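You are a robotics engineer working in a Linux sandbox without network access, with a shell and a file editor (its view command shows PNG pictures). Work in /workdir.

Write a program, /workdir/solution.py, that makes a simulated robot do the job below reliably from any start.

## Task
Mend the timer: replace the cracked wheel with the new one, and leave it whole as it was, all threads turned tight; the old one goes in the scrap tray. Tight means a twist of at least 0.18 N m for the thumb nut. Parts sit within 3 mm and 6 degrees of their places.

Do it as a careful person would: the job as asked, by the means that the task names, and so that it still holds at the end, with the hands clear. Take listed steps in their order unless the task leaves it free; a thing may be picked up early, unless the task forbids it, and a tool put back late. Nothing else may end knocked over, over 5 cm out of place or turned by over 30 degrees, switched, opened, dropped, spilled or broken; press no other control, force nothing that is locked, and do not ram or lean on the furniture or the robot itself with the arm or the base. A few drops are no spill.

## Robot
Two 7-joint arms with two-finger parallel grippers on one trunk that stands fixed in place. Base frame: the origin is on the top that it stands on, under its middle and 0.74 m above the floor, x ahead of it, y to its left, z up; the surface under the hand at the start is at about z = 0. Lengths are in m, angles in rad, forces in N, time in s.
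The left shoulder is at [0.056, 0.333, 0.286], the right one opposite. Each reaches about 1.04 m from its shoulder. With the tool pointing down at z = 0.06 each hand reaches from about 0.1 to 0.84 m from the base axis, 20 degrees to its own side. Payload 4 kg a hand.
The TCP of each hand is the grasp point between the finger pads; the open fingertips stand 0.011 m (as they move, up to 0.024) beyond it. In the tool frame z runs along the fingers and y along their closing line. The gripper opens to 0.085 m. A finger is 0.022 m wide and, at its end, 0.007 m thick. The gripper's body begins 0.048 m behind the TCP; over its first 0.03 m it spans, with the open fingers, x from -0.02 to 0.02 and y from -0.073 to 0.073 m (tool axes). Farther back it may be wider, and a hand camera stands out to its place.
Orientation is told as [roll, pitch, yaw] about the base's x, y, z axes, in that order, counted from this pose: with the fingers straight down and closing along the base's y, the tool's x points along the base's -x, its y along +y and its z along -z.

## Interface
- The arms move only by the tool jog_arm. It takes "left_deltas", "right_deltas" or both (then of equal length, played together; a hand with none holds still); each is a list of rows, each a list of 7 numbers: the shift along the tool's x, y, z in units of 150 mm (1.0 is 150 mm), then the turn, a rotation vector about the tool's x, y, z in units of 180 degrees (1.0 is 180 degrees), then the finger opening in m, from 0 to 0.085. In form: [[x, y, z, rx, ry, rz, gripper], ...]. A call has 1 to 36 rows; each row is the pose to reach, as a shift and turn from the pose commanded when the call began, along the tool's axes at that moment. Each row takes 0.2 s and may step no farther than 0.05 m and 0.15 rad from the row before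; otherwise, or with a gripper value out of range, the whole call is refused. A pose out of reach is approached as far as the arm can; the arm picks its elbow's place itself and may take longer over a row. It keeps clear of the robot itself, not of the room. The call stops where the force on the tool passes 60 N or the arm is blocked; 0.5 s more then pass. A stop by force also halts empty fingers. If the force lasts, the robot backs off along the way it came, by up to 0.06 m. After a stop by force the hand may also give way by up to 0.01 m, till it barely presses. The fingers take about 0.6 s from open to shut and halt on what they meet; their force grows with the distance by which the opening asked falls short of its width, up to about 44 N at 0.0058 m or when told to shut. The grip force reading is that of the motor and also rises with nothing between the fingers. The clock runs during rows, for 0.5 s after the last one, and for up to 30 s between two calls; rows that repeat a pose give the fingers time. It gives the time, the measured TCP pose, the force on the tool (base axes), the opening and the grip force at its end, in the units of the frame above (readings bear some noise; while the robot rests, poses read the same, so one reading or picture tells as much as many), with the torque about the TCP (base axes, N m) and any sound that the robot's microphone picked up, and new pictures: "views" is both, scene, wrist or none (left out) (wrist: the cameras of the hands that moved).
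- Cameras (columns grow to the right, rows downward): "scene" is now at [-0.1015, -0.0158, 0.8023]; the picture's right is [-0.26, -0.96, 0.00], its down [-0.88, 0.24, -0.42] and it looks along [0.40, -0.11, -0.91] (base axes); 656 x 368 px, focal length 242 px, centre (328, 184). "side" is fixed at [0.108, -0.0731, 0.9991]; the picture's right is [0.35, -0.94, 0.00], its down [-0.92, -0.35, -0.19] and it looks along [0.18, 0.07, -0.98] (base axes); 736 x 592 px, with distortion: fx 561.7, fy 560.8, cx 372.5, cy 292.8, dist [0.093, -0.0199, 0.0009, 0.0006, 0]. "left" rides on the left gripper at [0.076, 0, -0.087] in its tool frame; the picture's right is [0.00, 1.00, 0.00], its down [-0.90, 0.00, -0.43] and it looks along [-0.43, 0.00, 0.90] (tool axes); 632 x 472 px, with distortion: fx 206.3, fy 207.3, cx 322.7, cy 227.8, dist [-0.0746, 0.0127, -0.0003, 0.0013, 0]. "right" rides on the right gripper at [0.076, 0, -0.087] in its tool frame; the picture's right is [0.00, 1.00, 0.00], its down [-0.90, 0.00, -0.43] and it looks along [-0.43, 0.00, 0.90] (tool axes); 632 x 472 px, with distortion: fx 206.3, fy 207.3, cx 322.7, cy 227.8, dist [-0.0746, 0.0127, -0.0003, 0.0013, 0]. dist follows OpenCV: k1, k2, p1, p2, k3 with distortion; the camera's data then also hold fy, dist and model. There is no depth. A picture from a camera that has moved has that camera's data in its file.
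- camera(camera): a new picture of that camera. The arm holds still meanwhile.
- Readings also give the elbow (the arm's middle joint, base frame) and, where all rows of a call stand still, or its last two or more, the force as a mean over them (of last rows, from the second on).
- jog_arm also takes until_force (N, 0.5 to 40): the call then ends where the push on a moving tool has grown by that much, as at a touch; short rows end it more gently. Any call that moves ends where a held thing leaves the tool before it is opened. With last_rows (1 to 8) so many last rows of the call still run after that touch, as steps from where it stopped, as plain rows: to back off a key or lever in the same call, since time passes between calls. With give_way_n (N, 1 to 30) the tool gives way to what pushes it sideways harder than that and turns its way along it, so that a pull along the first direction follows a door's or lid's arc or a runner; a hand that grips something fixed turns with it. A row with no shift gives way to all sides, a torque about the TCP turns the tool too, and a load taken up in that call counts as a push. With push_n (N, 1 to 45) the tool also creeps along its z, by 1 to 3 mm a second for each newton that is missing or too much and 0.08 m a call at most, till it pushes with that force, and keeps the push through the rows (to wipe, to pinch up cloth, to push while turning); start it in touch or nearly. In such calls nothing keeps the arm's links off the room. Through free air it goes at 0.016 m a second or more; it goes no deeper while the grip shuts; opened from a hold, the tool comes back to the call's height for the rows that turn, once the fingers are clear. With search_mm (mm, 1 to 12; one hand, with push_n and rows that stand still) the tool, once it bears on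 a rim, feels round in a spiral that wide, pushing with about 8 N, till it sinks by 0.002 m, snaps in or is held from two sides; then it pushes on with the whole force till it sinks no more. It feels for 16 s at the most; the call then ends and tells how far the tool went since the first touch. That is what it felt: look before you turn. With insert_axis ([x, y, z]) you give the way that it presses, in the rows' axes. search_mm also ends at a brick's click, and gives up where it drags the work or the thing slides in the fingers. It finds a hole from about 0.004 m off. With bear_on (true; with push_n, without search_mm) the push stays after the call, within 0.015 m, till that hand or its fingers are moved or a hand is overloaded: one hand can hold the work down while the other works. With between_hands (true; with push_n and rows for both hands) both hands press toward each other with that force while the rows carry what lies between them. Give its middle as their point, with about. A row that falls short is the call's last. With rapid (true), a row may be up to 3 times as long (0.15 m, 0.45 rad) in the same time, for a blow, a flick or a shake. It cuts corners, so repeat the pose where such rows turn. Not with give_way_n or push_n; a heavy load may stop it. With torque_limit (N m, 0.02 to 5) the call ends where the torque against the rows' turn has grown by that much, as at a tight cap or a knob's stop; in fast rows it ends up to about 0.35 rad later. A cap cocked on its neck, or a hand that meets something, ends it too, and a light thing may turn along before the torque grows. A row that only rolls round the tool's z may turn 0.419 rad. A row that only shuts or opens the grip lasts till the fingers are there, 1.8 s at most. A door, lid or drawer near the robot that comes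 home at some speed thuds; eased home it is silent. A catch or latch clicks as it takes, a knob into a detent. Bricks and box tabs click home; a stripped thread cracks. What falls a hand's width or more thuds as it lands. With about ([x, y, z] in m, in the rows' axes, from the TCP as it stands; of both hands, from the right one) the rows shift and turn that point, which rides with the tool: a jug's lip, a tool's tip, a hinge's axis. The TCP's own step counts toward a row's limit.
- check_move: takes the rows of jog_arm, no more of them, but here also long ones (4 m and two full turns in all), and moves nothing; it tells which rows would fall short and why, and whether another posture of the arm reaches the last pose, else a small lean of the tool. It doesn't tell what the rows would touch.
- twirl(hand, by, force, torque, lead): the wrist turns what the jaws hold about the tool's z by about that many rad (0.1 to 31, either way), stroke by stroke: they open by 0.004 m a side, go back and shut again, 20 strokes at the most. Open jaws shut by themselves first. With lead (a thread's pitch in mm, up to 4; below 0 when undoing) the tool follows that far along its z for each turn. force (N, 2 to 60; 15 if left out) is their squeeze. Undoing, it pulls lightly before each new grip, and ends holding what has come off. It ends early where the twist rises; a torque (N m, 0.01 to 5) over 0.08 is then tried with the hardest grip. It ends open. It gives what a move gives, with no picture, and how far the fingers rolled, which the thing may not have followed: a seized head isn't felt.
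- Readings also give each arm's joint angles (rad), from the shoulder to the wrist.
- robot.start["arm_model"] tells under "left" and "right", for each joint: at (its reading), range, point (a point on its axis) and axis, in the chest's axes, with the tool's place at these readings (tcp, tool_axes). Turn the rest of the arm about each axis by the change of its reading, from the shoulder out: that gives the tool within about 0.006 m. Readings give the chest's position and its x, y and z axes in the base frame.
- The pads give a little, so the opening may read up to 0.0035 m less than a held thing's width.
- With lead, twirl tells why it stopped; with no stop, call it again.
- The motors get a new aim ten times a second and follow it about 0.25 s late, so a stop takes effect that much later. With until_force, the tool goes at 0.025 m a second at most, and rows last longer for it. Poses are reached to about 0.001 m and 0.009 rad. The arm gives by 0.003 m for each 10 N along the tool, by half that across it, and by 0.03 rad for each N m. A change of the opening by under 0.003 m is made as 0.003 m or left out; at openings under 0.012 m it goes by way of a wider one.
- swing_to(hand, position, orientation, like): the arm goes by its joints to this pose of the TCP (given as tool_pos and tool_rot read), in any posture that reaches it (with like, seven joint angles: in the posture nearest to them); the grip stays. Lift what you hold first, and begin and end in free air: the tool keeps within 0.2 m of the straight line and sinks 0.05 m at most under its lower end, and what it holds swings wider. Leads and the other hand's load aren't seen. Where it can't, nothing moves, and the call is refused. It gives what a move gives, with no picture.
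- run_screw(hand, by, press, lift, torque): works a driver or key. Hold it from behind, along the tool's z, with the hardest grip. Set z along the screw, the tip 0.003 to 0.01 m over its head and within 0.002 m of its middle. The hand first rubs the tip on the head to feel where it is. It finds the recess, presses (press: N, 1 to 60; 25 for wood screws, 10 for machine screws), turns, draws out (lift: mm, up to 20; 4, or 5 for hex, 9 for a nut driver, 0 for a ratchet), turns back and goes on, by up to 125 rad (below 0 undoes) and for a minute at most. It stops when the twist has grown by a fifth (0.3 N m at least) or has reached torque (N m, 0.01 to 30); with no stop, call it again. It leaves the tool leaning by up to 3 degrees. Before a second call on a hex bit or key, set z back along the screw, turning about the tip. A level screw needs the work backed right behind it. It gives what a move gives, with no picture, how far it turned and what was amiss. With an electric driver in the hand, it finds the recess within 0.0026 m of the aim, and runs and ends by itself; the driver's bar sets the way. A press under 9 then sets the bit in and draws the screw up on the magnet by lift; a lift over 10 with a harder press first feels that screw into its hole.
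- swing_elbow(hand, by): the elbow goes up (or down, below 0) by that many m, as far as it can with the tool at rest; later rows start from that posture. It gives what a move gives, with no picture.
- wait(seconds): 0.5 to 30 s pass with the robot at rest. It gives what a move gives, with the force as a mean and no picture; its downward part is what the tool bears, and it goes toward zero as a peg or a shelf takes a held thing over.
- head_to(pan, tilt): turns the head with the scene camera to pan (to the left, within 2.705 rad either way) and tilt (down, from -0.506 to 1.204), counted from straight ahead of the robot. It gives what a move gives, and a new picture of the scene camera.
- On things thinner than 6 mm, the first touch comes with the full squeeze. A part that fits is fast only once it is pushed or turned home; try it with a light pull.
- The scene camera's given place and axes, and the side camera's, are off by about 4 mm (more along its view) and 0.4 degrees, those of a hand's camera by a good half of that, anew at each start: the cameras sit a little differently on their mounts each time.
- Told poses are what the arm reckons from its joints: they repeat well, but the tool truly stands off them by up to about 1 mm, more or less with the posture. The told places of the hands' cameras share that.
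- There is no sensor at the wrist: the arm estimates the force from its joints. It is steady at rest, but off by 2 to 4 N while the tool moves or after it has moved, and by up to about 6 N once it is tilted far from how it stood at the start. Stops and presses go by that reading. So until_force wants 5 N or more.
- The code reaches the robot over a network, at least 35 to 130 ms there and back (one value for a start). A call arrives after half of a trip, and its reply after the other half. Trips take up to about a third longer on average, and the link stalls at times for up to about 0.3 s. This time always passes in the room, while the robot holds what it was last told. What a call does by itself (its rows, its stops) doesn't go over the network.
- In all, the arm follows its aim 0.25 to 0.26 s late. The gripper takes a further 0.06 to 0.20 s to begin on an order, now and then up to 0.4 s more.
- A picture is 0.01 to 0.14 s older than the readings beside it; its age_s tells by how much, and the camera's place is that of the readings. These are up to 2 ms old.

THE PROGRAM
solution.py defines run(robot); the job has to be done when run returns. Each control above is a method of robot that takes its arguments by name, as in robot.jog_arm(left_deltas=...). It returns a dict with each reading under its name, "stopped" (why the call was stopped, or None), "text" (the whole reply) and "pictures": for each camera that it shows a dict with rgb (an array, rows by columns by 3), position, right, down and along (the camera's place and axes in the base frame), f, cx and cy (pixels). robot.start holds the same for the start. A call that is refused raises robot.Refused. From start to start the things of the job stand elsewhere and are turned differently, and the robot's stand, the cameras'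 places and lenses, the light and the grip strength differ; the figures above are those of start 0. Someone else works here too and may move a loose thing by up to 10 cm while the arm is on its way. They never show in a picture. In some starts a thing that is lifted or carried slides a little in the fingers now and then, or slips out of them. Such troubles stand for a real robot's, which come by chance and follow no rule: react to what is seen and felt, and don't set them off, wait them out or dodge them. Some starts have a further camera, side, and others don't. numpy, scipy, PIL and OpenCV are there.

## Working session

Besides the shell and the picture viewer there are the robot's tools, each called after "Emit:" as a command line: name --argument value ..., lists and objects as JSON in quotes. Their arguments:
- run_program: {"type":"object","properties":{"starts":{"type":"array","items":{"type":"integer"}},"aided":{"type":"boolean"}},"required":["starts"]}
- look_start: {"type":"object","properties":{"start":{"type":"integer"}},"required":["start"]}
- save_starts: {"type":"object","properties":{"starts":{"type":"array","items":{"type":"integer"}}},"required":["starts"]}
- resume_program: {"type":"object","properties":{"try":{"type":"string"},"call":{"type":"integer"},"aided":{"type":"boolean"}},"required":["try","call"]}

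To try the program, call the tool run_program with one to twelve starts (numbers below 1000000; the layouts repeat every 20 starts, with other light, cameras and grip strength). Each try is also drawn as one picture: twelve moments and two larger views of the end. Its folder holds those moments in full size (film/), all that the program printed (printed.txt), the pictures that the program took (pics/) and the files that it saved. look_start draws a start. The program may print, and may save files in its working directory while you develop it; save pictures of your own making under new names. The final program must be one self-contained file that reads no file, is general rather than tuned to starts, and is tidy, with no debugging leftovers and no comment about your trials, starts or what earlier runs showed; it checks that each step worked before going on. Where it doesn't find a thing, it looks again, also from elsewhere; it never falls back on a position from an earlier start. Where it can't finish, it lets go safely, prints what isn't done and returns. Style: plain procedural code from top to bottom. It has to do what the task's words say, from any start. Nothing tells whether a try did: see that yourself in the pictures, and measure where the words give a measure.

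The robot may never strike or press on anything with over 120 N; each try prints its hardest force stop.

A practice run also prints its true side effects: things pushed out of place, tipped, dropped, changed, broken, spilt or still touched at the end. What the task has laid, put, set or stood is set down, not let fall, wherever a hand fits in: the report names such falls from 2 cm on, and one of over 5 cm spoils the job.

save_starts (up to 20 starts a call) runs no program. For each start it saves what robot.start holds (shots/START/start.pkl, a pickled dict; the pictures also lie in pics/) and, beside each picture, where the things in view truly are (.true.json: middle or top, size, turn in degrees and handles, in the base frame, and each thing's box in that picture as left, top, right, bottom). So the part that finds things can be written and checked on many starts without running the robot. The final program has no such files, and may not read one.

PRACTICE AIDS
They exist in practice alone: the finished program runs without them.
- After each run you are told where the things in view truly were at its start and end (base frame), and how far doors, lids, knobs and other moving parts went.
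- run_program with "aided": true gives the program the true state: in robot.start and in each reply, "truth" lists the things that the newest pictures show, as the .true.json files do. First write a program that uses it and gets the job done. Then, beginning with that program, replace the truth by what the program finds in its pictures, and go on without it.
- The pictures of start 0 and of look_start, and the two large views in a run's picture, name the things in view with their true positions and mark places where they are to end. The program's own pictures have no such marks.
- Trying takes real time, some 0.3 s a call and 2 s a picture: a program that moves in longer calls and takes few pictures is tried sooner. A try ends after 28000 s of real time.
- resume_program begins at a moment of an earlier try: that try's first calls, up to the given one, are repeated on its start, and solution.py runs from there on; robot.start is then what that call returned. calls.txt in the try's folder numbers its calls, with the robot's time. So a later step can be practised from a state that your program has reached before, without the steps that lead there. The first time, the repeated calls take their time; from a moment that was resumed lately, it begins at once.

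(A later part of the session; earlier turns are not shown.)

```bash
cd /workdir && wc -l dev/main.py && sed -n 1,380p dev/main.py
```

```text
1024 dev/main.py
"""Mend the token timer: swap its cracked wheel for the new one and close it up again.

The right hand does the work, guided by its own camera. The left hand only holds the timer
down while the knob is pulled off. Lengths are in m, yaws in degrees. In the timer's own
frame y runs along the bridge and x points from the lettering to the display.
"""
import cv2
import numpy as np
from scipy.ndimage import gaussian_filter1d
from scipy.optimize import least_squares
from scipy.spatial.transform import Rotation

DOWN = np.diag([-1.0, 1.0, -1.0])       # tool axes with the fingers straight down, at yaw 0
UP = np.array([0.0, 0.0, 1.0])
OPEN = 0.085
CARRY = 0.11                            # TCP height at which a held part clears the timer
OVERVIEW = 0.32                         # TCP height from which the whole work area is in view
REST = {"left": (0.35, 0.62, 0.33), "right": (0.42, -0.15, 0.33)}
BASE = {"left": np.array([0.06, 0.33, 0.0]), "right": np.array([0.06, -0.33, 0.0])}
KEEP_OFF = {"left": 0.17, "right": 0.255}       # the upright right hand gets no nearer to a base
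AREA, AREA_HALF, CELL = np.array([0.3, 0.0, 0.0]), np.array([0.3, 0.5]), 0.002
TABLE_COLOUR = np.array([120, 150, 118], np.float32)

STUD = 0.08                             # from the arbor to each stud
STROKE = (40.0, -200.0)                 # the yaws between which the wrist turns a nut
LEAD = 0.001 * (STROKE[0] - STROKE[1]) / 360
TIGHT = 0.32                            # N m, well over the least twist that counts as tight
MARKS = ((0.048, 0.065, 0.035), (0.048, -0.065, 0.036))     # display and terminal block
MARK_HALF = np.array([0.013, 0.028])
TRAY_SIZE, TRAY_RIM, TRAY_FLOOR = (0.13, 0.11), 0.03, 0.004

# size: length and width; seat: height of the underside in the timer; hold: TCP over the
# underside in a grip; entry: underside's height over the seat where it meets its pin;
# yaw: the hand's yaw at the seat; rings: (place along the part, radius) of its round edges.
NUT = dict(colour="yellow", size=(0.0255, 0.0255), height=0.014, seat=0.054, hold=0.027,
           entry=0.013, yaw=STROKE[0], rings=((0.0, 0.01255),))
KNOB = dict(colour="black", size=(0.0344, 0.0344), height=0.021, seat=0.055, hold=0.027,
            entry=0.012, yaw=55.0, rings=((0.0, 0.0171),))
BRIDGE = dict(colour="blue", size=(0.19, 0.04), height=0.008, seat=0.046, hold=0.0245,
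              entry=0.021, yaw=-90.0, rings=((STUD, 0.0042), (-STUD, 0.0042)))
WHEEL = dict(size=(0.052, 0.052), height=0.014, seat=0.03, hold=0.024,
             entry=0.037, yaw=-90.0, rings=((0.0, 0.0256),))

S = {}                                  # what the program knows at the moment


class Trouble(Exception):
    """A step did not work out."""


# ---------------------------------------------------------------- frames

def spin(yaw):
    return Rotation.from_euler("z", yaw, degrees=True).as_matrix()


def heading(vector):
    return np.degrees(np.arctan2(vector[1], vector[0]))


def wrap(angle, middle, period):
    return (angle - middle + period / 2) % period + middle - period / 2


def at_height(point, z):
    return np.array([point[0], point[1], z])


def apart(a, b):
    return np.hypot(a[0] - b[0], a[1] - b[1])


def on_timer(x, y, z):
    return S["timer"] + spin(S["timer yaw"]) @ [x, y, z]


def seat_of(part):
    return on_timer(0, part["along"], part["seat"])


def within_reach(point):
    """The nearest point that the upright right hand reaches without crowding an arm's base."""
    point = np.array(point, float)
    for hand, base in BASE.items():
        radius = KEEP_OFF[hand] + (0.6 * max(point[2] - CARRY, 0) if hand == "right" else 0)
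        point += at_height(point - base, 0) * max(radius / apart(point, base) - 1, 0)
    return point


def easy_yaw(point):
    """The yaw nearest to 0 that leaves the right wrist some play at this point."""
    return min(0, heading(point - BASE["right"]) - 40)


# ---------------------------------------------------------------- moving

def call(control, **arguments):
    S["now"] = getattr(S["robot"], control)(**arguments)
    return S["now"]


def measured(hand="right"):
    turn = Rotation.from_euler("xyz", S["now"][hand + "_tool_rot"]).as_matrix()
    return np.array(S["now"][hand + "_tool_pos"], float), turn @ DOWN


def tcp():
    return measured()[0]


def aim():
    return S["aim"]["right"][0]


def hand_yaw():
    return wrap(heading(S["aim"]["right"][1][:, 1]) - 90, -80, 360)


def push(hand="right"):
    return S["now"][hand + "_contact_force"][2]


def heard(sound):
    return any("heard" in line and sound in line for line in S["now"]["text"].splitlines())


def play(hand, rows, goal, **guards):
    """Play the rows. Tell whether a guard stopped them; any other stop is trouble."""
    reply = call("jog_arm", **{hand + "_deltas": np.array(rows, float).tolist()}, **guards)
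    short = "out of reach" in reply["text"]
    S["aim"][hand] = measured(hand) if reply["stopped"] or short else goal
    S["grip"][hand] = rows[-1][6]
    part = S["held"]
    if part and reply["right_width"] < 0.7 * part["size"][1]:
        S["held"] = None
        raise Trouble(f"the {part['name']} slipped out of the fingers")
    if reply["stopped"] and not guards:
        raise Trouble(f"the {hand} arm was stopped: {reply['stopped']}")
    if short and np.linalg.norm(measured(hand)[0] - goal[0]) > 0.003:
        raise Trouble(f"the {hand} arm does not reach")
    return bool(reply["stopped"])


def move(hand, position, axes, grip=None, step=0.03, rest=0, **guards):
    """Move a hand along a straight line, then repeat the last row rest times."""
    position = np.array(position, float)
    grip = S["grip"][hand] if grip is None else grip
    start, start_axes = S["aim"][hand]
    shift = start_axes.T @ (position - start)
    turn = Rotation.from_matrix(start_axes.T @ axes).as_rotvec()
    count = max(np.linalg.norm(shift) / step, np.linalg.norm(turn) / 0.14)
    count = int(np.clip(np.ceil(count), 1, 36 - rest))
    shares = np.minimum(np.arange(1, count + rest + 1) / count, 1)
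    rows = [[*(shift * share / 0.15), *(turn * share / np.pi), grip] for share in shares]
    return play(hand, rows, (position, axes), **guards)


def go(position, yaw=None, grip=None, **options):
    """Move the right hand with its fingers down."""
    yaw = hand_yaw() if yaw is None else yaw
    if abs(yaw - hand_yaw()) > 170:
        go((aim() + position) / 2, (hand_yaw() + yaw) / 2, grip)
    return move("right", position, spin(yaw) @ S["lean"] @ DOWN, grip, **options)


def lean_for(point, yaw):
    """From now on lean the right hand so that its wrist keeps off the arms' bases at this point."""
    shift = spin(-yaw) @ (within_reach(point) - point)
    S["lean"] = Rotation.from_rotvec(np.cross(UP, shift) / 0.3).as_matrix()


def roll(yaw, grip, rise=0.0, step=20.0, **guards):
    """Set the fingers, then turn the right hand about its own axis."""
    angle = yaw - hand_yaw()
    count = int(max(1, np.ceil(abs(angle) / step)))
    rows = [[0, 0, -rise * share / 0.15, 0, 0, -angle * share / 180, grip]
            for share in np.arange(count + 1) / count]
    goal = aim() + rise * UP, spin(angle) @ S["aim"]["right"][1]
    return play("right", rows, goal, **guards)


def lower(z, step=0.005):
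    """Feel straight down to the height z. Tell whether something was met on the way."""
    target, yaw = at_height(aim(), z), hand_yaw()
    touched = np.inf
    while go(target, yaw, step=step, until_force=6):
        if touched - tcp()[2] < 0.0007:
            return True
        touched, step = tcp()[2], 0.0015
    return False


def line_up(position, yaw):
    """Come down to position; the last short steps take out what the arm stands off its aim."""
    go(at_height(position, aim()[2]), yaw)
    if lower(position[2] + 0.006):
        raise Trouble("something is in the way of the hand")
    for above in (0.004, 0.002, 0.0):
        S["aim"]["right"] = (aim() + tcp()) / 2, S["aim"]["right"][1]
        go(position + above * UP, yaw)
        note("line_up", (tcp() - position) * 1e3)  #D


def rise():
    if aim()[2] < CARRY - 0.001:
        go(at_height(aim(), CARRY), step=0.012)


def gap_for(part):
    return part["size"][1] + 0.012


# ---------------------------------------------------------------- pictures

def remount(picture, error):
    """Correct a picture's camera pose by a shift and a turn given in its own axes."""
    axes = np.column_stack([picture["right"], picture["down"], picture["along"]])
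    right, down, along = (axes @ Rotation.from_rotvec(error[3:]).as_matrix()).T
    position = picture["position"] + axes @ error[:3]
    return dict(picture, position=position, right=right, down=down, along=along)


def with_colours(picture):
    """Add a mask for each colour, with the table top as the white balance."""
    rgb = np.asarray(picture["rgb"], np.float32)
    greenish = (rgb @ [-1, 1.8, -1] > 0) & (rgb[..., 1] > 60)
    gain = TABLE_COLOUR / np.median(rgb[greenish], axis=0) if greenish.any() else np.float32(1)
    balanced = cv2.GaussianBlur(rgb, (0, 0), 0.7) * gain
    red, green, blue = cv2.split(balanced)
    hue, sat, value = cv2.split(cv2.cvtColor(balanced, cv2.COLOR_RGB2HSV))
    table = (np.maximum(red, blue) < 0.865 * green) & (green > 50)
    masks = dict(table=table,
                 yellow=(abs(hue - 49) < 15) & (sat > 0.3) & (value > 60),
                 orange=(abs(hue - 24) < 9) & (sat > 0.38) & (value > 70),
                 red=((hue < 14) | (hue > 345)) & (sat > 0.4) & (value > 50),
                 blue=(abs(hue - 212) < 20) & (sat > 0.27) & (value > 60),
                 black=(value < 85) & ~table & ((sat < 0.5) | (value < 40)))
    return dict(picture, rgb=rgb, **{name: mask.astype(np.float32) for name, mask in masks.items()})


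def look():
    picture = S["robot"].camera(camera="right")["pictures"]["right"]
    return with_colours(remount(picture, S["mount"]))


def project(picture, points):
    ray = np.asarray(points) - picture["position"]
    depth = np.maximum(ray @ picture["along"], 1e-3)
    x, y = ray @ picture["right"] / depth, ray @ picture["down"] / depth
    k1, k2, p1, p2, k3 = picture.get("dist", np.zeros(5))
    r2 = x * x + y * y
    scale = 1 + r2 * (k1 + r2 * (k2 + r2 * k3))
    column = (x * scale + 2 * p1 * x * y + p2 * (r2 + 2 * x * x)) * picture["f"]
    row = (y * scale + p1 * (r2 + 2 * y * y) + 2 * p2 * x * y) * picture.get("fy", picture["f"])
    return np.stack([column + picture["cx"], row + picture["cy"]], -1)


def sample(picture, layer, points):
    pixels = np.clip(project(picture, points), -9, 9999).astype(np.float32)
    return cv2.remap(picture[layer], pixels[..., 0], pixels[..., 1], cv2.INTER_CUBIC)


def level_grid(centre, half, cell, yaw=0.0):
    """Points of a level grid round centre; its rows follow x and its columns y."""
    x, y = (np.arange(-round(h / cell), round(h / cell) + 1) * cell for h in half)
    grid = np.stack(np.meshgrid(x, y, [0.0], indexing="ij"), -1)[:, :, 0]
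    return centre + grid @ spin(yaw).T


def peak(scores):
    """The best score, and its offset in cells from the middle of the array."""
    index = np.array(np.unravel_index(scores.argmax(), scores.shape))
    offset = index - (np.array(scores.shape) - 1) / 2
    for axis, line in enumerate((scores[:, index[1]], scores[index[0]])):
        if 0 < index[axis] < len(line) - 1:
            before, best, after = line[index[axis] - 1:index[axis] + 2]
            offset[axis] += (before - after) / (2 * (before - 2 * best + after) - 1e-9)
    return scores.max(), np.append(offset, 0.0)


def blobs(picture, colour, z, size, low=0.75, high=1.55):
    """Patches of a colour that have about the given size when taken to lie at height z."""
    grid = level_grid(at_height(AREA, z), AREA_HALF, CELL)
    mask = (sample(picture, colour, grid) > 0.5).astype(np.uint8)
    mask = cv2.morphologyEx(mask, cv2.MORPH_CLOSE, np.ones((3, 3), np.uint8))
    table = sample(picture, "table", grid) > 0.5
    found = []
    for outline in cv2.findContours(mask, cv2.RETR_EXTERNAL, cv2.CHAIN_APPROX_NONE)[0]:
        corners = cv2.boxPoints(cv2.minAreaRect(outline))[:, ::-1] * CELL
        sides = sorted((corners[1] - corners[0], corners[2] - corners[1]), key=np.linalg.norm)[::-1]
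        ratios = (np.linalg.norm(sides, axis=1) + CELL) / size
        if ratios.min() < low or ratios.max() > high:
            continue
        inside = cv2.fillConvexPoly(np.zeros_like(mask), cv2.convexHull(outline), 1)
        near, far = (cv2.dilate(inside, np.ones((n, n), np.uint8)) for n in (7, 13))
        if mask[inside > 0].mean() > 0.5:
            found.append(dict(at=grid[0, 0] + [*corners.mean(axis=0), 0], yaw=heading(sides[0]),
                              on_table=table[far > near].mean() > 0.4))
    return found


def find_ring(picture, guess, radius, span):
    """The middle of the level circle near guess that has the strongest edge."""
    cell = 0.0003
    image = sample(picture, "rgb", level_grid(guess, [radius + span + 3 * cell] * 2, cell))
    gx, gy = np.gradient(cv2.GaussianBlur(image, (0, 0), 1.0), axis=(0, 1))
    edges = np.dstack([(gx * gx).sum(2), 2 * (gx * gy).sum(2), (gy * gy).sum(2)])
    strength = np.sqrt(edges[..., 0] + edges[..., 2])
    edges /= (1 + strength * (1 + strength / 20))[..., None]
    x, y, _ = np.moveaxis(level_grid(np.zeros(3), [radius + 3 * cell] * 2, cell), -1, 0)
    r = np.hypot(x, y) + 1e-9
    ring = np.dstack([x * x, x * y, y * y]) * (np.exp(-0.5 * ((r - radius) / cell) ** 2) / r ** 2)[..., None]
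    scores = cv2.matchTemplate(edges.astype(np.float32), ring.astype(np.float32), cv2.TM_CCORR)
    return guess + peak(scores)[1] * cell


def fit_ring(picture, guess, radius, span, wall=0.0):
    """Fit a level circle to the edge near guess. Give its middle, or None if it fits badly.

    With wall, the side that faces the camera is looked for that much lower, at the foot.
    """
    centre = find_ring(picture, np.array(guess, float), radius, span)
    angles = np.linspace(0, 2 * np.pi, 120, endpoint=False)
    outward = np.column_stack([np.cos(angles), np.sin(angles), 0 * angles])
    design = np.column_stack([outward[:, :2], np.ones(len(angles))])
    across = np.linspace(-0.0012, 0.0012, 31)
    fitted = radius
    for _ in range(3):
        foot = np.outer(outward @ (centre - picture["position"]) < -radius, wall * UP)
        points = (centre - foot)[:, None] + outward[:, None] * (fitted + across)[:, None]
        slope = gaussian_filter1d(sample(picture, "rgb", points), 2, axis=1, order=1, mode="nearest")
        slope = np.linalg.norm(gaussian_filter1d(slope, 1.5, axis=0, mode="wrap"), axis=2)
        crest = np.maximum(slope - 0.7 * slope.max(axis=1, keepdims=True), 1e-9)
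        edge = crest @ across / crest.sum(axis=1)
        weights = np.ones(len(angles))
        for _ in range(6):
            change = np.linalg.lstsq(design * weights[:, None], edge * weights, rcond=None)[0]
            misfit = edge - design @ change
            weights = 1 / np.sqrt(1 + (misfit / 0.0002) ** 2)
        centre, fitted = centre + [change[0], change[1], 0], fitted + change[2]
    note("ring", centre, "r", round(fitted * 1e3, 2), "of", radius * 1e3, "misfit", round(np.median(abs(misfit)) * 1e3, 2))  #D
    if np.median(abs(misfit)) < 0.00035 and abs(fitted - radius) < 0.0012:
        return centre
    return None


def fit_rings(picture, part, at, yaw, span):
    """The part's round edges in a picture, for its underside at about at."""
    wall = part["height"] if part["colour"] == "black" else 0.0
    return [fit_ring(picture, at + spin(yaw) @ [along, 0, part["height"]], radius, span, wall)
            for along, radius in part["rings"]]


def triangulate(pictures, points):
    """The point nearest to the rays from each picture's camera through its point."""
    matrix, vector = np.zeros((3, 3)), np.zeros(3)
    for picture, point in zip(pictures, points):
        ray = point - picture["position"]
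        across = np.eye(3) - np.outer(ray, ray) / (ray @ ray)
        matrix, vector = matrix + across, vector + across @ point
    return np.linalg.solve(matrix, vector)


def line_direction(picture, centre):
    """The yaw of the two dark lines on a wheel's face."""
    grid = level_grid(centre, (0.023, 0.023), 0.0005)
    offsets = (grid - centre)[..., :2]
    face = abs(np.linalg.norm(offsets, axis=2) - 0.016) < 0.007
    red = sample(picture, "rgb", grid)[face, 0]
    dark = np.maximum(0.85 * np.median(red) - red, 0)
    moments = (offsets[face].T * dark) @ offsets[face]
    return heading(np.linalg.eigh(moments)[1][:, 0])


# ---------------------------------------------------------------- the timer

def overviews(first):
    """Look down on the table from over first, then from other places, and map its free top."""
    for x, y in (first[:2] + [0.05, 0], (0.35, 0.0), (0.4, -0.15), (0.33, 0.18), (0.25, 0.05)):
        rise()
```

```bash
cd /workdir && sed -n 380,720p dev/main.py
```

```text
        rise()
        go(within_reach([np.clip(x, 0.25, 0.38), np.clip(y, -0.12, 0.18), OVERVIEW]), 0, OPEN, rest=1)
        picture = look()
        table = sample(picture, "table", level_grid(AREA, AREA_HALF, CELL)) > 0.5
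        S["free"] = cv2.medianBlur(table.astype(np.uint8), 5)
        yield picture


def timer_in(picture):
    """The timer's middle and yaw: two nuts, the right way apart, with the blue bridge between."""
    nuts = [blob["at"] for blob in blobs(picture, "yellow", 0.066, NUT["size"], 0.65)]
    for a in nuts:
        for b in nuts:
            if b[1] > a[1] and abs(apart(a, b) - 2 * STUD) < 0.012:
                between = at_height(a, 0.054) + np.outer([0.2, 0.25, 0.3, 0.7, 0.75, 0.8], b - a)
                if sample(picture, "blue", between[None]).mean() > 0.6:
                    return at_height((a + b) / 2, 0), heading(b - a) - 90
    return None


def calibrate(pictures):
    """Fit the timer's pose and the camera's mounting error to views of the two nuts."""
    top = NUT["seat"] + NUT["height"]

    def misfit(values):
        pose, error = values[:3] / 1000, values[3:] / 1000
        misses = [project(remount(picture, error),
                          at_height(pose, top) + spin(np.degrees(pose[2])) @ [0, along, 0]) - pixel
                  for picture, along, pixel in sightings]
        return np.concatenate([np.ravel(misses) / 0.3, values[3:] / 4])

    values = np.array([*S["timer"][:2], np.radians(S["timer yaw"]), 0, 0, 0, 0, 0, 0]) * 1000
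    for span, drop in ((0.009, 0), (0.004, 0), (0.002, 1)):
        sightings = []
        for picture in pictures:
            corrected = remount(picture, values[3:] / 1000)
            for along in (-STUD, STUD):
                centre = fit_ring(corrected, on_timer(0, along, top), NUT["rings"][0][1], span)
                if centre is not None:
                    sightings.append((picture, along, project(corrected, centre)))
        if len(sightings) < 6:
            raise Trouble("the nuts are not seen well enough to measure the timer")
        fit = least_squares(misfit, values, loss="soft_l1", f_scale=2.0)
        values = fit.x
        S["timer"], S["timer yaw"] = at_height(values / 1000, 0), np.degrees(values[2] / 1000)
    note("calibrated", len(sightings), values, "rms px", fit.fun[:-6].std() * 0.3)  #D
    if fit.fun[:-6].std() > 2.5:
        raise Trouble("the views of the timer do not agree")
    S["mount"] = values[3:] / 1000


def view_timer():
    rise()
    go(on_timer(0.045, 0, CARRY + 0.01), np.clip(S["timer yaw"], -60, 55), rest=1)
    return look()


def study_timer():
    """Find the whole timer, measure it from four sides and keep a picture to know it by."""
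    S["mount"] = np.zeros(6)
    for picture in overviews(AREA):
        pose = timer_in(picture)
        if pose:
            S["timer"], S["timer yaw"] = pose
            break
    else:
        raise Trouble("the timer is not in sight")
    pictures = []
    for yaw in (-180, -125, -55, 0):
        go(within_reach(S["timer"] + spin(yaw) @ [0.035, 0, 0.14]), yaw, rest=1)
        pictures.append(look())
    calibrate(pictures)
    picture = view_timer()
    for along in (-STUD, STUD):
        place = on_timer(0, along, NUT["seat"])
        centre, = fit_rings(picture, NUT, place, 0, 0.004)
        if centre is None or apart(centre, place) > 0.001:
            raise Trouble("the timer moved while it was measured")
    S["marks"] = [sample(picture, "rgb", level_grid(on_timer(*mark), MARK_HALF, 0.0004, S["timer yaw"]))
                  for mark in MARKS]
    S["back"] = sample(picture, "rgb", level_grid(on_timer(MARKS[0][0], 0, MARKS[0][2]),
                                                  (0.016, 0.096), CELL, S["timer yaw"]))


def mark_shifts(picture):
    """How far display and terminal block lie from where they should; None if they are not there."""
    shifts = []
    for mark, template in zip(MARKS, S["marks"]):
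        image = sample(picture, "rgb", level_grid(on_timer(*mark), MARK_HALF + 0.01, 0.0004, S["timer yaw"]))
        score, offset = peak(cv2.matchTemplate(image, template, cv2.TM_CCOEFF_NORMED))
        note("mark", round(float(score), 3), offset * 0.4)  #D
        if score < 0.7:
            return None
        shifts.append(offset * 0.0004)
    return shifts


def seek_timer():
    """Find the timer anew by its display and terminal block."""
    for picture in overviews(S["timer"]):
        matches = []
        for yaw in S["timer yaw"] + np.arange(-45, 46, 3):
            image = sample(picture, "rgb", level_grid(on_timer(0, 0, MARKS[0][2]), (0.22, 0.26), CELL, yaw))
            score, offset = peak(cv2.matchTemplate(image, S["back"], cv2.TM_CCOEFF_NORMED))
            matches.append((score, yaw, offset * CELL - [MARKS[0][0], 0, 0]))
        score, yaw, offset = max(matches, key=lambda match: match[0])
        if score > 0.6:
            S["timer"], S["timer yaw"] = S["timer"] + spin(yaw) @ offset, yaw
            return
    raise Trouble("the timer is not in sight")


def check_timer():
    """Bring the timer's pose up to date from close by. Give the last picture."""
    for _ in range(4):
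        picture = view_timer()
        shifts = mark_shifts(picture)
        if shifts is None:
            if S["held"]:
                raise Trouble("the timer is not where it was")
            seek_timer()
            continue
        turn = (shifts[1][0] - shifts[0][0]) / (MARKS[0][1] - MARKS[1][1])
        shift = np.mean(shifts, axis=0) - [0, turn * MARKS[0][0], 0]
        S["timer"], S["timer yaw"] = on_timer(*shift), S["timer yaw"] + np.degrees(turn)
        note("timer", S["timer"], round(S["timer yaw"], 2))  #D
        if np.abs(shifts).max() < 0.002:
            return picture
    raise Trouble("the timer's place could not be made sure of")


# ---------------------------------------------------------------- loose parts

def room(points, free=None):
    """The distance from each point to the nearest thing on the table."""
    free = cv2.copyMakeBorder(S["free"] if free is None else free, 1, 1, 1, 1, cv2.BORDER_CONSTANT)
    distance = cv2.distanceTransform(free, cv2.DIST_L2, 5) * CELL
    cells = np.round((np.asarray(points)[..., :2] - AREA[:2] + AREA_HALF) / CELL).astype(int) + 1
    cells = np.clip(cells, 0, np.array(free.shape) - 1)
    return distance[cells[..., 0], cells[..., 1]]


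def mark_table(at, radius, value, free):
    cell = np.round((at[:2] - AREA[:2] + AREA_HALF) / CELL).astype(int)
    return cv2.circle(free, (int(cell[1]), int(cell[0])), int(radius / CELL), value, -1)


def free_spot(part):
    """A place and a hand's yaw for laying the part down near the timer with room all round.

    The way there keeps off anything as large as the leaflet, and the bridge keeps its room.
    """
    free, bridge = S["free"].copy(), S["bridge"]
    if part is not bridge and bridge["at"] is None:
        spot, yaw = free_spot(bridge)
        for along in np.linspace(-0.075, 0.075, 9):
            mark_table(spot + spin(yaw) @ [along, 0, 0], 0.022, 0, free)
    spots = level_grid(AREA, (0.14, 0.32), 0.01).reshape(-1, 3)
    right, left = (np.linalg.norm(spots - BASE[hand], axis=1) for hand in ("right", "left"))
    spots = spots[(right > KEEP_OFF["right"] + 0.01) & (right < 0.67) & (left > KEEP_OFF["left"] + 0.02)]
    ways = S["timer"] + np.linspace(0.3, 1, 12)[:, None, None] * (spots - S["timer"])
    not_large = cv2.distanceTransform(1 - S["free"], cv2.DIST_L2, 5) * CELL < 0.095
    spots = spots[room(ways, not_large.astype(np.uint8)).min(axis=0) > 0.095 + 0.05]
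    distance = np.linalg.norm(spots - on_timer(0, part["along"], 0), axis=1)
    options = []
    for yaw in (-90, -135, -45, 0) if part is bridge else (-90,):
        reach = max(part["size"][0] / 2 - 0.02, 0)
        ends = [room(spots + spin(yaw) @ [share * reach, 0, 0], free) + 0.015 for share in (-1, -0.5, 0.5, 1)]
        clear = np.min([room(spots, free), *ends], axis=0)
        cost = distance + 20 * np.maximum(0.062 - clear, 0) + (0.1 if yaw != -90 else 0)
        options += [(cost[index], spots[index], yaw) for index in np.flatnonzero(clear > 0.04)]
    if not options:
        raise Trouble(f"there is no room to lay the {part['name']} down")
    _, spot, yaw = min(options, key=lambda option: option[0])
    return spot, yaw if part is bridge else easy_yaw(spot)


def grip_yaw(part, choices):
    """Of the (yaw, cost) choices, the yaw that leaves the hand the most room round the part."""
    free = mark_table(part["at"], part["size"][1] / 2 + 0.009, 1, S["free"].copy())
    yaws, costs = np.array(choices, float).T
    finger = gap_for(part) / 2 + 0.004
    outline = [(0, finger, 0), (0, -finger, 0), (0, 0.07, 0), (0, -0.07, 0), (-0.09, 0, 0)]
    points = np.array([part["at"] + np.array(outline) @ spin(yaw).T for yaw in yaws])
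    lack = np.maximum(0.025 - room(points, free), 0) @ [4, 4, 0.5, 0.5, 0.5]
    mast = np.hypot(np.maximum(points[..., 0] - 0.045, 0), points[..., 1]).min(axis=1)
    note("grip_yaw", yaws[(costs + lack + 10 * np.maximum(0.07 - mast, 0)).argmin()], "lack", lack.min(), "mast", mast.max())  #D
    return yaws[(costs + lack + 10 * np.maximum(0.07 - mast, 0)).argmin()]


def sightings_of(picture, part):
    """Where the picture shows something like the part that is not known to be something else."""
    others = [other["at"] if other["at"] is not None else seat_of(other)
              for other in S["parts"] if other is not part and other["colour"] == part["colour"]]
    if part["colour"] == "black":
        others.append(on_timer(0, 0.047, 0))
    return [blob for blob in blobs(picture, part["colour"], part["height"], part["size"])
            if all(apart(blob["at"], other) > 0.022 for other in others)
            and (blob["on_table"] or apart(blob["at"], S["timer"]) < 0.125
                 or apart(blob["at"], S["tray"]["at"]) < 0.07)]


def seek(part):
    """Find a loose part from above."""
    last = S["timer"] if part["at"] is None else part["at"]
    for picture in overviews(last):
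        found = sightings_of(picture, part)
        if found:
            blob = min(found, key=lambda blob: apart(blob["at"], last) + 0.1 * (not blob["on_table"]))
            part["at"], part["turn"] = at_height(blob["at"], 0), blob["yaw"]
            return
    raise Trouble(f"the {part['name']} is not in sight")


def measure(part, at):
    """The middle of the part's underside and its yaw, from two opposite views close by."""
    view = within_reach([max(at[0], 0.15), at[1], CARRY])
    side = easy_yaw(view)
    if part is S["bridge"]:
        side = np.clip(wrap(part["turn"] + 90, side, 180), -60, side + 50)
    pictures, seen = [], []
    for yaw in sorted((side - 180, side), key=lambda yaw: abs(yaw - hand_yaw())):
        go(view, yaw, OPEN, rest=1)
        pictures.append(look())
        found = blobs(pictures[-1], part["colour"], at[2] + part["height"], part["size"], 0.7, 1.9)
        found = [blob for blob in found if apart(blob["at"], at) < 0.045]
        if not found:
            raise Trouble(f"the {part['name']} is not where it was seen")
        seen.append(min(found, key=lambda blob: apart(blob["at"], at)))
    at = triangulate(pictures, [blob["at"] for blob in seen]) - 0.6 * part["height"] * UP
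    turn = seen[-1]["yaw"]
    note("coarse", at)  #D
    for span in (0.005, 0.002):
        rings = [fit_rings(picture, part, at, turn, span) for picture in pictures]
        if any(centre is None for centres in rings for centre in centres):
            raise Trouble(f"the {part['name']} could not be measured")
        centres = [triangulate(pictures, pair) for pair in zip(*rings)]
        at = np.mean(centres, axis=0) - part["height"] * UP
        if len(centres) == 2:
            turn = heading(centres[0] - centres[1])
    if part["colour"] == "orange":
        turn = line_direction(pictures[-1], at + part["height"] * UP)
    note("measured", part["name"], at, round(turn, 1))  #D
    return at, turn


def find_tray():
    """Find the scrap tray from above."""
    for picture in overviews(S["tray"].get("at", S["timer"])):
        found = blobs(picture, "red", TRAY_RIM, TRAY_SIZE, 0.8, 1.3)
        found = [blob for blob in found if blob["on_table"]]
        if found:
            S["tray"] = found[0]
            note("tray", S["tray"])  #D
            return
    raise Trouble("the scrap tray is not in sight")


# ---------------------------------------------------------------- holding

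def close_on(part):
    go(aim(), grip=0.0)
    if abs(S["now"]["right_width"] - part["size"][1]) > 0.004:
        raise Trouble(f"the fingers did not close on the {part['name']}")


def reach_for(part, at, yaw):
    """Bring the open fingers down round a part whose underside is at at."""
    rise()
    go(at_height(at, CARRY), yaw, gap_for(part))
    line_up(at + part["hold"] * UP, yaw)


def let_go(part):
    S["held"] = None
    go(aim(), grip=gap_for(part))
    rise()
    S["lean"] = np.eye(3)


def locate(part):
    """Find and measure a loose part. If it is on its pin, it no longer counts as loose."""
    seek(part)
    at, part["turn"] = measure(part, part["at"])
    if abs(at[2]) < 0.004:
        at[2] = 0.0
    on_pin = apart(at, seat_of(part)) < 0.003 and -0.003 < at[2] - part["seat"] < part["entry"] - 0.004
    part["at"] = None if on_pin else at


def pick_up(part, yaw):
    """Pick up a part that has been located, and note its offset in the hand."""
    reach_for(part, part["at"], yaw)
    close_on(part)
    S["held"] = part
    position, axes = measured()
    part["offset"] = (part["at"] - position) @ axes[:, 0]
    rise()


def fetch(part):
    """Find a loose part and pick it up, unless it is on its pin. Tell whether it is held.

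    A part too near an arm's base is first moved out of there with the hand leaning.
    """
    locate(part)
    if part["at"] is not None and apart(within_reach(part["at"]), part["at"]) > 0.008:
        yaw = max(wrap(heading(part["at"] - within_reach(part["at"])), -150, 360), -230)
        if part is S["bridge"]:
            yaw = wrap(part["turn"], -90, 180)
        lean_for(part["at"], yaw)
        pick_up(part, yaw)
        spot, turn = free_spot(part)
        put_down(part, spot, turn if part is S["bridge"] else yaw)
        locate(part)
    if part["at"] is None:
        return False
    easy = easy_yaw(part["at"])
    if part is S["bridge"]:
        yaw = wrap(part["turn"], easy - 70, 180)
    elif part["colour"] == "orange":
        skews = [(wrap(part["turn"] + skew, -90, 180), abs(skew) / 2000) for skew in range(-30, 31, 5)]
        turned = [(yaw + 180 * np.sign(-90 - yaw), cost + 0.01) for yaw, cost in skews]
        yaw = grip_yaw(part, [option for option in skews + turned if -225 < option[0] < easy + 40])
        part["skew"] = wrap(yaw - part["turn"], 0, 180)
    else:
        yaw = grip_yaw(part, [(easy + turn, abs(turn) / 5000) for turn in range(-180, 31, 15)])
    pick_up(part, yaw)
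    return True


def put_down(part, spot, yaw):
    """Carry the held part to a spot and set it down there."""
    go(at_height(spot, CARRY), yaw)
    if not (lower(spot[2] + part["hold"] + 0.008) or lower(spot[2] + part["hold"] - 0.005, 0.0015)):
        raise Trouble(f"the {part['name']} found nothing to stand on")
    note("put down at", tcp()[2] - part["hold"])  #D
    if tcp()[2] > spot[2] + part["hold"] + 0.012:
        mark_table(spot, 0.03, 0, S["free"])
        raise Trouble(f"something lies where the {part['name']} was to go")
    part["at"], part["turn"] = np.array(spot), yaw
```

```bash
cd /workdir && sed -n 720,1030p dev/main.py; cat dev/harness.py dev/build
```

```text
    part["at"], part["turn"] = np.array(spot), yaw
    let_go(part)


# ---------------------------------------------------------------- taking apart

def hold_timer():
    """Press the left hand's shut fingers on the bridge, leaning away from the knob."""
    tilt = Rotation.from_euler("y", 45, degrees=True).as_matrix()
    axes = spin(S["timer yaw"] + 45) @ tilt @ spin(-45) @ DOWN
    place = on_timer(0, 0.043, 0.06) - 0.024 * axes[:, 2]
    move("left", place + [0.02, 0.1, 0.22], DOWN, 0.0)
    S["left out"] = [(place + 0.02 * UP, axes), (place + 0.1 * UP, axes), S["aim"]["left"]]
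    move("left", place + 0.1 * UP, axes)
    move("left", place + 0.012 * UP, axes, step=0.01)
    move("left", place - 0.01 * UP, axes, step=0.002, until_force=6)
    for _ in range(12):
        if push("left") > 28:
            break
        move("left", S["aim"]["left"][0] - 0.002 * UP, axes)
    if push("left") < 28 or abs(measured("left")[0][2] - place[2]) > 0.005:
        raise Trouble("the left hand does not bear on the bridge")


def withdraw_left():
    """Take the left hand back along the way that it came, with the right one out of its way."""
    if S["left out"]:
        go(on_timer(0, -0.12, 0.125))
    while S["left out"]:
        move("left", *S["left out"].pop(0), step=0.015)
    if apart(S["aim"]["left"][0], REST["left"]) > 0.01:
        move("left", at_height(S["aim"]["left"][0], REST["left"][2]), DOWN)
        move("left", REST["left"], DOWN)


def slide_timer(knob, goal):
    """Slide the timer over the table by its knob until its middle is at goal."""
    for _ in range(4):
        if apart(S["timer"], goal) < 0.003:
            return
        reach_for(knob, seat_of(knob), wrap(heading(goal - S["timer"]) + 90, -60, 180))
        close_on(knob)
        go(at_height(goal, aim()[2]), step=0.003)
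        S["aim"]["right"] = tcp(), S["aim"]["right"][1]
        S["timer"] = at_height(tcp(), 0)
        let_go(knob)
        check_timer()
    raise Trouble("the timer does not slide")


def bring_within_reach(knob):
    """Slide the timer a little if its left nut is too near the left arm's base."""
    nut = on_timer(0, STUD, 0)
    shift = within_reach(nut) - nut
    if np.linalg.norm(shift) > 0.01:
        S.setdefault("stood at", S["timer"])
        slide_timer(knob, S["timer"] + shift)


def pull_off(knob):
    """Pull the knob off its arbor while the left hand holds the timer down."""
    yaw = knob["yaw"] + S["timer yaw"]
    go(on_timer(0, -0.12, 0.18), yaw, gap_for(knob))
    hold_timer()
    go(on_timer(0, 0, 0.14))
    line_up(seat_of(knob) + knob["hold"] * UP, yaw)
    close_on(knob)
    start = tcp()[2]
    while not (heard("pop") or tcp()[2] > start + 0.008 and push() > -8):
        if push() < -50 or aim()[2] > start + 0.035:
            go(at_height(aim(), start), step=0.003)
            raise Trouble("the knob does not come off")
        go(aim() + 0.002 * UP)
    knob["at"], S["held"] = seat_of(knob), knob
    go(at_height(aim(), 0.125), step=0.012)
    withdraw_left()


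def unscrew(nut):
    """Turn a nut back, stroke by stroke, until it follows a light lift."""
    reach_for(nut, seat_of(nut), STROKE[1])
    for stroke in range(18):
        roll(STROKE[0], 0.0, rise=LEAD if stroke < 10 else 0.0)
        if abs(S["now"]["right_width"] - nut["size"][1]) > 0.004:
            raise Trouble(f"the fingers did not close on the {nut['name']}")
        if stroke >= 9:
            start, height = aim(), tcp()[2]
            go(start + 0.005 * UP)
            if tcp()[2] > height + 0.0025 and push() > -8:
                nut["at"], S["held"] = seat_of(nut), nut
                return
            go(start)
        roll(STROKE[1], gap_for(nut))
    raise Trouble(f"the {nut['name']} does not come off")


def lift_off(part):
    reach_for(part, seat_of(part), part["yaw"] + S["timer yaw"])
    close_on(part)
    part["at"], S["held"] = seat_of(part), part


def scrap(part):
    """Set the held part down in the scrap tray."""
    for _ in range(3):
        expected = S["tray"]["at"]
        view = within_reach(at_height(expected, CARRY + 0.02) + [0.04, 0, 0])
        go(view, easy_yaw(view), rest=1)
        found = blobs(look(), "red", TRAY_RIM, TRAY_SIZE, 0.75, 1.35)
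        if not found:
            break
        S["tray"] = min(found, key=lambda blob: apart(blob["at"], expected))
        note("tray", S["tray"])  #D
        if apart(S["tray"]["at"], expected) < 0.012:
            spot = at_height(S["tray"]["at"], TRAY_FLOOR)
            yaw = wrap(S["tray"]["yaw"] + 90, easy_yaw(spot) - 70, 180)
            lean_for(spot, yaw)
            put_down(part, spot, yaw)
            return
    raise Trouble("the scrap tray is not where it was")


def remove(part, loosen):
    """Take a part out of the timer and lay it on the table, or the cracked wheel in the tray."""
    if part["scrap"]:
        find_tray()
    else:
        next(overviews(S["timer"]))
        free_spot(part)
    if part["at"] is None or not fetch(part):
        check_timer()
        loosen(part)
        rise()
    if part["scrap"]:
        scrap(part)
    else:
        put_down(part, *free_spot(part))


# ---------------------------------------------------------------- putting together

def insert(part, play_left=0.0):
    """Lower the held part onto its pin, until it is no more than play_left over its seat."""
    check_timer()
    yaw = part["yaw"] + part.get("skew", 0) + (0 if part["name"].endswith("nut") else S["timer yaw"])
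    home = seat_of(part) + spin(yaw) @ [part["offset"], 0, part["hold"]]
    go(at_height(home, CARRY), yaw)
    line_up(home + (part["entry"] + 0.003) * UP, yaw)
    lower(home[2] - 0.003, 0.002)
    note("lowered", part["name"], (tcp() - home) * 1e3)  #D
    if tcp()[2] > home[2] + play_left + 0.002:
        play("right", [[0.0] * 7] * 3, S["aim"]["right"], push_n=10, search_mm=4)
        S["aim"]["right"] = measured()
        lower(home[2] - 0.003, 0.002)
        note("searched", part["name"], (tcp() - home) * 1e3)  #D
    if tcp()[2] > home[2] + play_left + 0.002:
        raise Trouble(f"the {part['name']} did not go onto its pin")
    part["at"] = None


def fit_flat(part):
    if part["at"] is not None and fetch(part):
        insert(part)
        let_go(part)


def screw_on(nut):
    """Set a nut on its stud, run it down in long strokes and turn it tight."""
    if nut["at"] is not None and fetch(nut):
        insert(nut, 0.0065)
        S["held"] = None
    else:
        check_timer()
        at, _ = measure(nut, seat_of(nut))
        reach_for(nut, at_height(seat_of(nut), max(at[2], nut["seat"])), STROKE[0])
    home, z = seat_of(nut) + nut["hold"] * UP, tcp()[2]
    while z > home[2] + 0.0015:
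        z -= LEAD
        resisted = roll(STROKE[1], 0.0, rise=z - aim()[2], step=17, torque_limit=0.4)
        if abs(S["now"]["right_width"] - nut["size"][1]) > 0.004:
            raise Trouble(f"the fingers did not close on the {nut['name']}")
        roll(STROKE[0], gap_for(nut))
        go(at_height(home, z), STROKE[0])
        if resisted:
            break
    for _ in range(5):
        go(aim(), np.mean(STROKE), gap_for(nut))
        go(home + 0.0005 * UP)
        reply = call("twirl", hand="right", by=9.0, force=25, torque=TIGHT, lead=1.0)
        S["aim"]["right"] = measured()
        if "torque asked" in (reply["stopped"] or ""):
            break
    else:
        raise Trouble(f"the {nut['name']} does not get tight")
    let_go(nut)
    at, _ = measure(nut, seat_of(nut))
    if abs(at[2] - nut["seat"]) > 0.002:
        raise Trouble(f"the {nut['name']} is not down on the bridge")


def press_on(knob):
    """Set the knob on the arbor and press it home with the shut fingertips."""
    if knob["at"] is not None and fetch(knob):
        insert(knob, 0.0015)
        let_go(knob)
    else:
        check_timer()
    top = seat_of(knob) + 0.046 * UP
    go(at_height(top, CARRY + 0.01), grip=0.0)
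    if not lower(top[2] - 0.004, 0.002):
        raise Trouble("the knob is not on its arbor")
    while not heard("snap"):
        if push() > 52 or aim()[2] < top[2] - 0.035:
            raise Trouble("the knob does not snap home")
        go(aim() - 0.0015 * UP)
    note("snapped", push(), tcp())  #D
    go(at_height(top, CARRY + 0.01), step=0.004)


def slide_back(knob):
    if "stood at" in S:
        check_timer()
        slide_timer(knob, S["stood at"])


# ---------------------------------------------------------------- the job

def make_safe():
    """Leave both hands empty and clear of the work, with anything held laid on the table."""
    for _ in range(3):
        try:
            part = S["held"]
            if part is None and S["grip"]["right"] < 0.01 and S["now"]["right_width"] > 0.01:
                go(aim(), grip=min(S["now"]["right_width"] + 0.012, OPEN))
            rise()
            withdraw_left()
            if part:
                put_down(part, *free_spot(part))
            S["lean"] = np.eye(3)
            return
        except (Trouble, S["robot"].Refused) as trouble:
            print(trouble)


def raise_hands():
    for hand in ("left", "right"):
        position = S["aim"][hand][0]
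        move(hand, [position[0] - 0.04, position[1], max(position[2], 0.35)], DOWN)
    move("left", REST["left"], DOWN)
    call("head_to", pan=0.0, tilt=1.15)


def run(robot):
    knob = dict(KNOB, name="knob", along=0.0)
    nuts = [dict(NUT, name="right nut", along=-STUD), dict(NUT, name="left nut", along=STUD)]
    bridge = dict(BRIDGE, name="bridge", along=0.0)
    old = dict(WHEEL, name="cracked wheel", colour="yellow", along=0.0)
    new = dict(WHEEL, name="new wheel", colour="orange", along=0.0)
    S.clear()
    S.update(robot=robot, now=robot.start, held=None, lean=np.eye(3), tray={},
             parts=[knob, *nuts, bridge, old, new], bridge=bridge)
    S["left out"] = []
    S["aim"] = {hand: measured(hand) for hand in REST}
    S["grip"] = {hand: OPEN for hand in REST}
    for part in S["parts"]:
        part.update(at=None, turn=0.0, scrap=part is old)       # at is None while it is in the timer
    new["at"] = AREA

    steps = [("raise the hands", raise_hands),
             ("find the timer", study_timer),
             ("find the scrap tray", find_tray),
             ("find the new wheel", seek, new),
             ("bring the timer within reach", bring_within_reach, knob),
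             ("take the knob off", remove, knob, pull_off),
             ("take the right nut off", remove, nuts[0], unscrew),
             ("take the left nut off", remove, nuts[1], unscrew),
             ("take the bridge off", remove, bridge, lift_off),
             ("put the cracked wheel in the scrap tray", remove, old, lift_off),
             ("fit the new wheel", fit_flat, new),
             ("fit the bridge", fit_flat, bridge),
             ("screw the left nut on", screw_on, nuts[1]),
             ("screw the right nut on", screw_on, nuts[0]),
             ("press the knob on", press_on, knob),
             ("slide the timer back", slide_back, knob)]
    failures = 0
    while steps and failures < 5 and not S["held"]:
        name, step, *arguments = steps[0]
        note("=====", name)  #D
        try:
            step(*arguments)
            steps, failures = steps[1:], 0
        except (Trouble, robot.Refused) as trouble:
            print(f"{name}: {trouble}")
            note("!!!!!", trouble)  #D
            failures += 1
            make_safe()
    try:
        if S["held"]:
            lower(0.015)
            let_go(S["held"])
        go(within_reach(at_height(aim(), REST["right"][2])))
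        go(REST["right"], 0, OPEN)
    except (Trouble, robot.Refused) as trouble:
        print(trouble)
    print("Not done: " + "; ".join(step[0] for step in steps) if steps else "The timer is mended.")


# ---- dev harness
np.set_printoptions(precision=4, suppress=True, linewidth=220)
def note(*a):
    with open("log.txt", "a") as f: print("   ", *a, file=f)
_run = run
class Spy:
    def __init__(s, r): s.r, s.start, s.Refused, s.n, s.last = r, r.start, r.Refused, 0, {}
    def __getattr__(s, name):
        def f(**kw):
            s.n += 1
            r = getattr(s.r, name)(**kw)
            out = f"#{s.n} {name}"
            if name != "camera" and "t" in r:
                h = "left" if "left_deltas" in kw else "right"
                rows = kw.get(h + "_deltas", [])
                out = f"#{s.n} {name[:4]} {h[0]}{len(rows)} t{r['t']} {r[h+'_tool_pos']} {r[h+'_tool_rot']} F{r[h+'_contact_force']} Mz {r[h+'_moment'][2]} w {r[h+'_width']} q{np.round(r[h+'_joint angles'],1)[[0,1,3,6]]} " + " ".join(k for k in kw if k not in ("left_deltas", "right_deltas", "seconds"))
                if r["stopped"]: out += " STOP " + r["stopped"][:60]
                out += " ".join(" >>" + l for l in r["text"].split("\n") if not l.startswith(("t:", "left_", "left joints", "chest", "head", "right_", "right joints", "stopped", "stops so")) and l != r["stopped"])
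            for i, t in enumerate(r.get("truth") or []):
                if "centre" not in t: continue
                v = (t["centre"], t["yaw"], t["tilt"])
                if v not in s.last.setdefault(t["name"], []):
                    s.last[t["name"]] = (s.last[t["name"]] + [v])[-2 if t["name"] == "thumb nut" else -1:]
                    out += f"\n        TRUE {t['name']} {v}"
            with open("log.txt", "a") as fh: print(out, file=fh)
            return r
        return f
def run(robot):
    import traceback
    try: _run(Spy(robot))
    except Exception: print(traceback.format_exc())
#!/bin/bash
cd /workdir
if [ "$1" = final ]; then grep -v '#D$' dev/main.py > solution.py; else cat dev/main.py dev/harness.py $1 > solution.py; fi
python -m py_compile solution.py && wc -l solution.py
```

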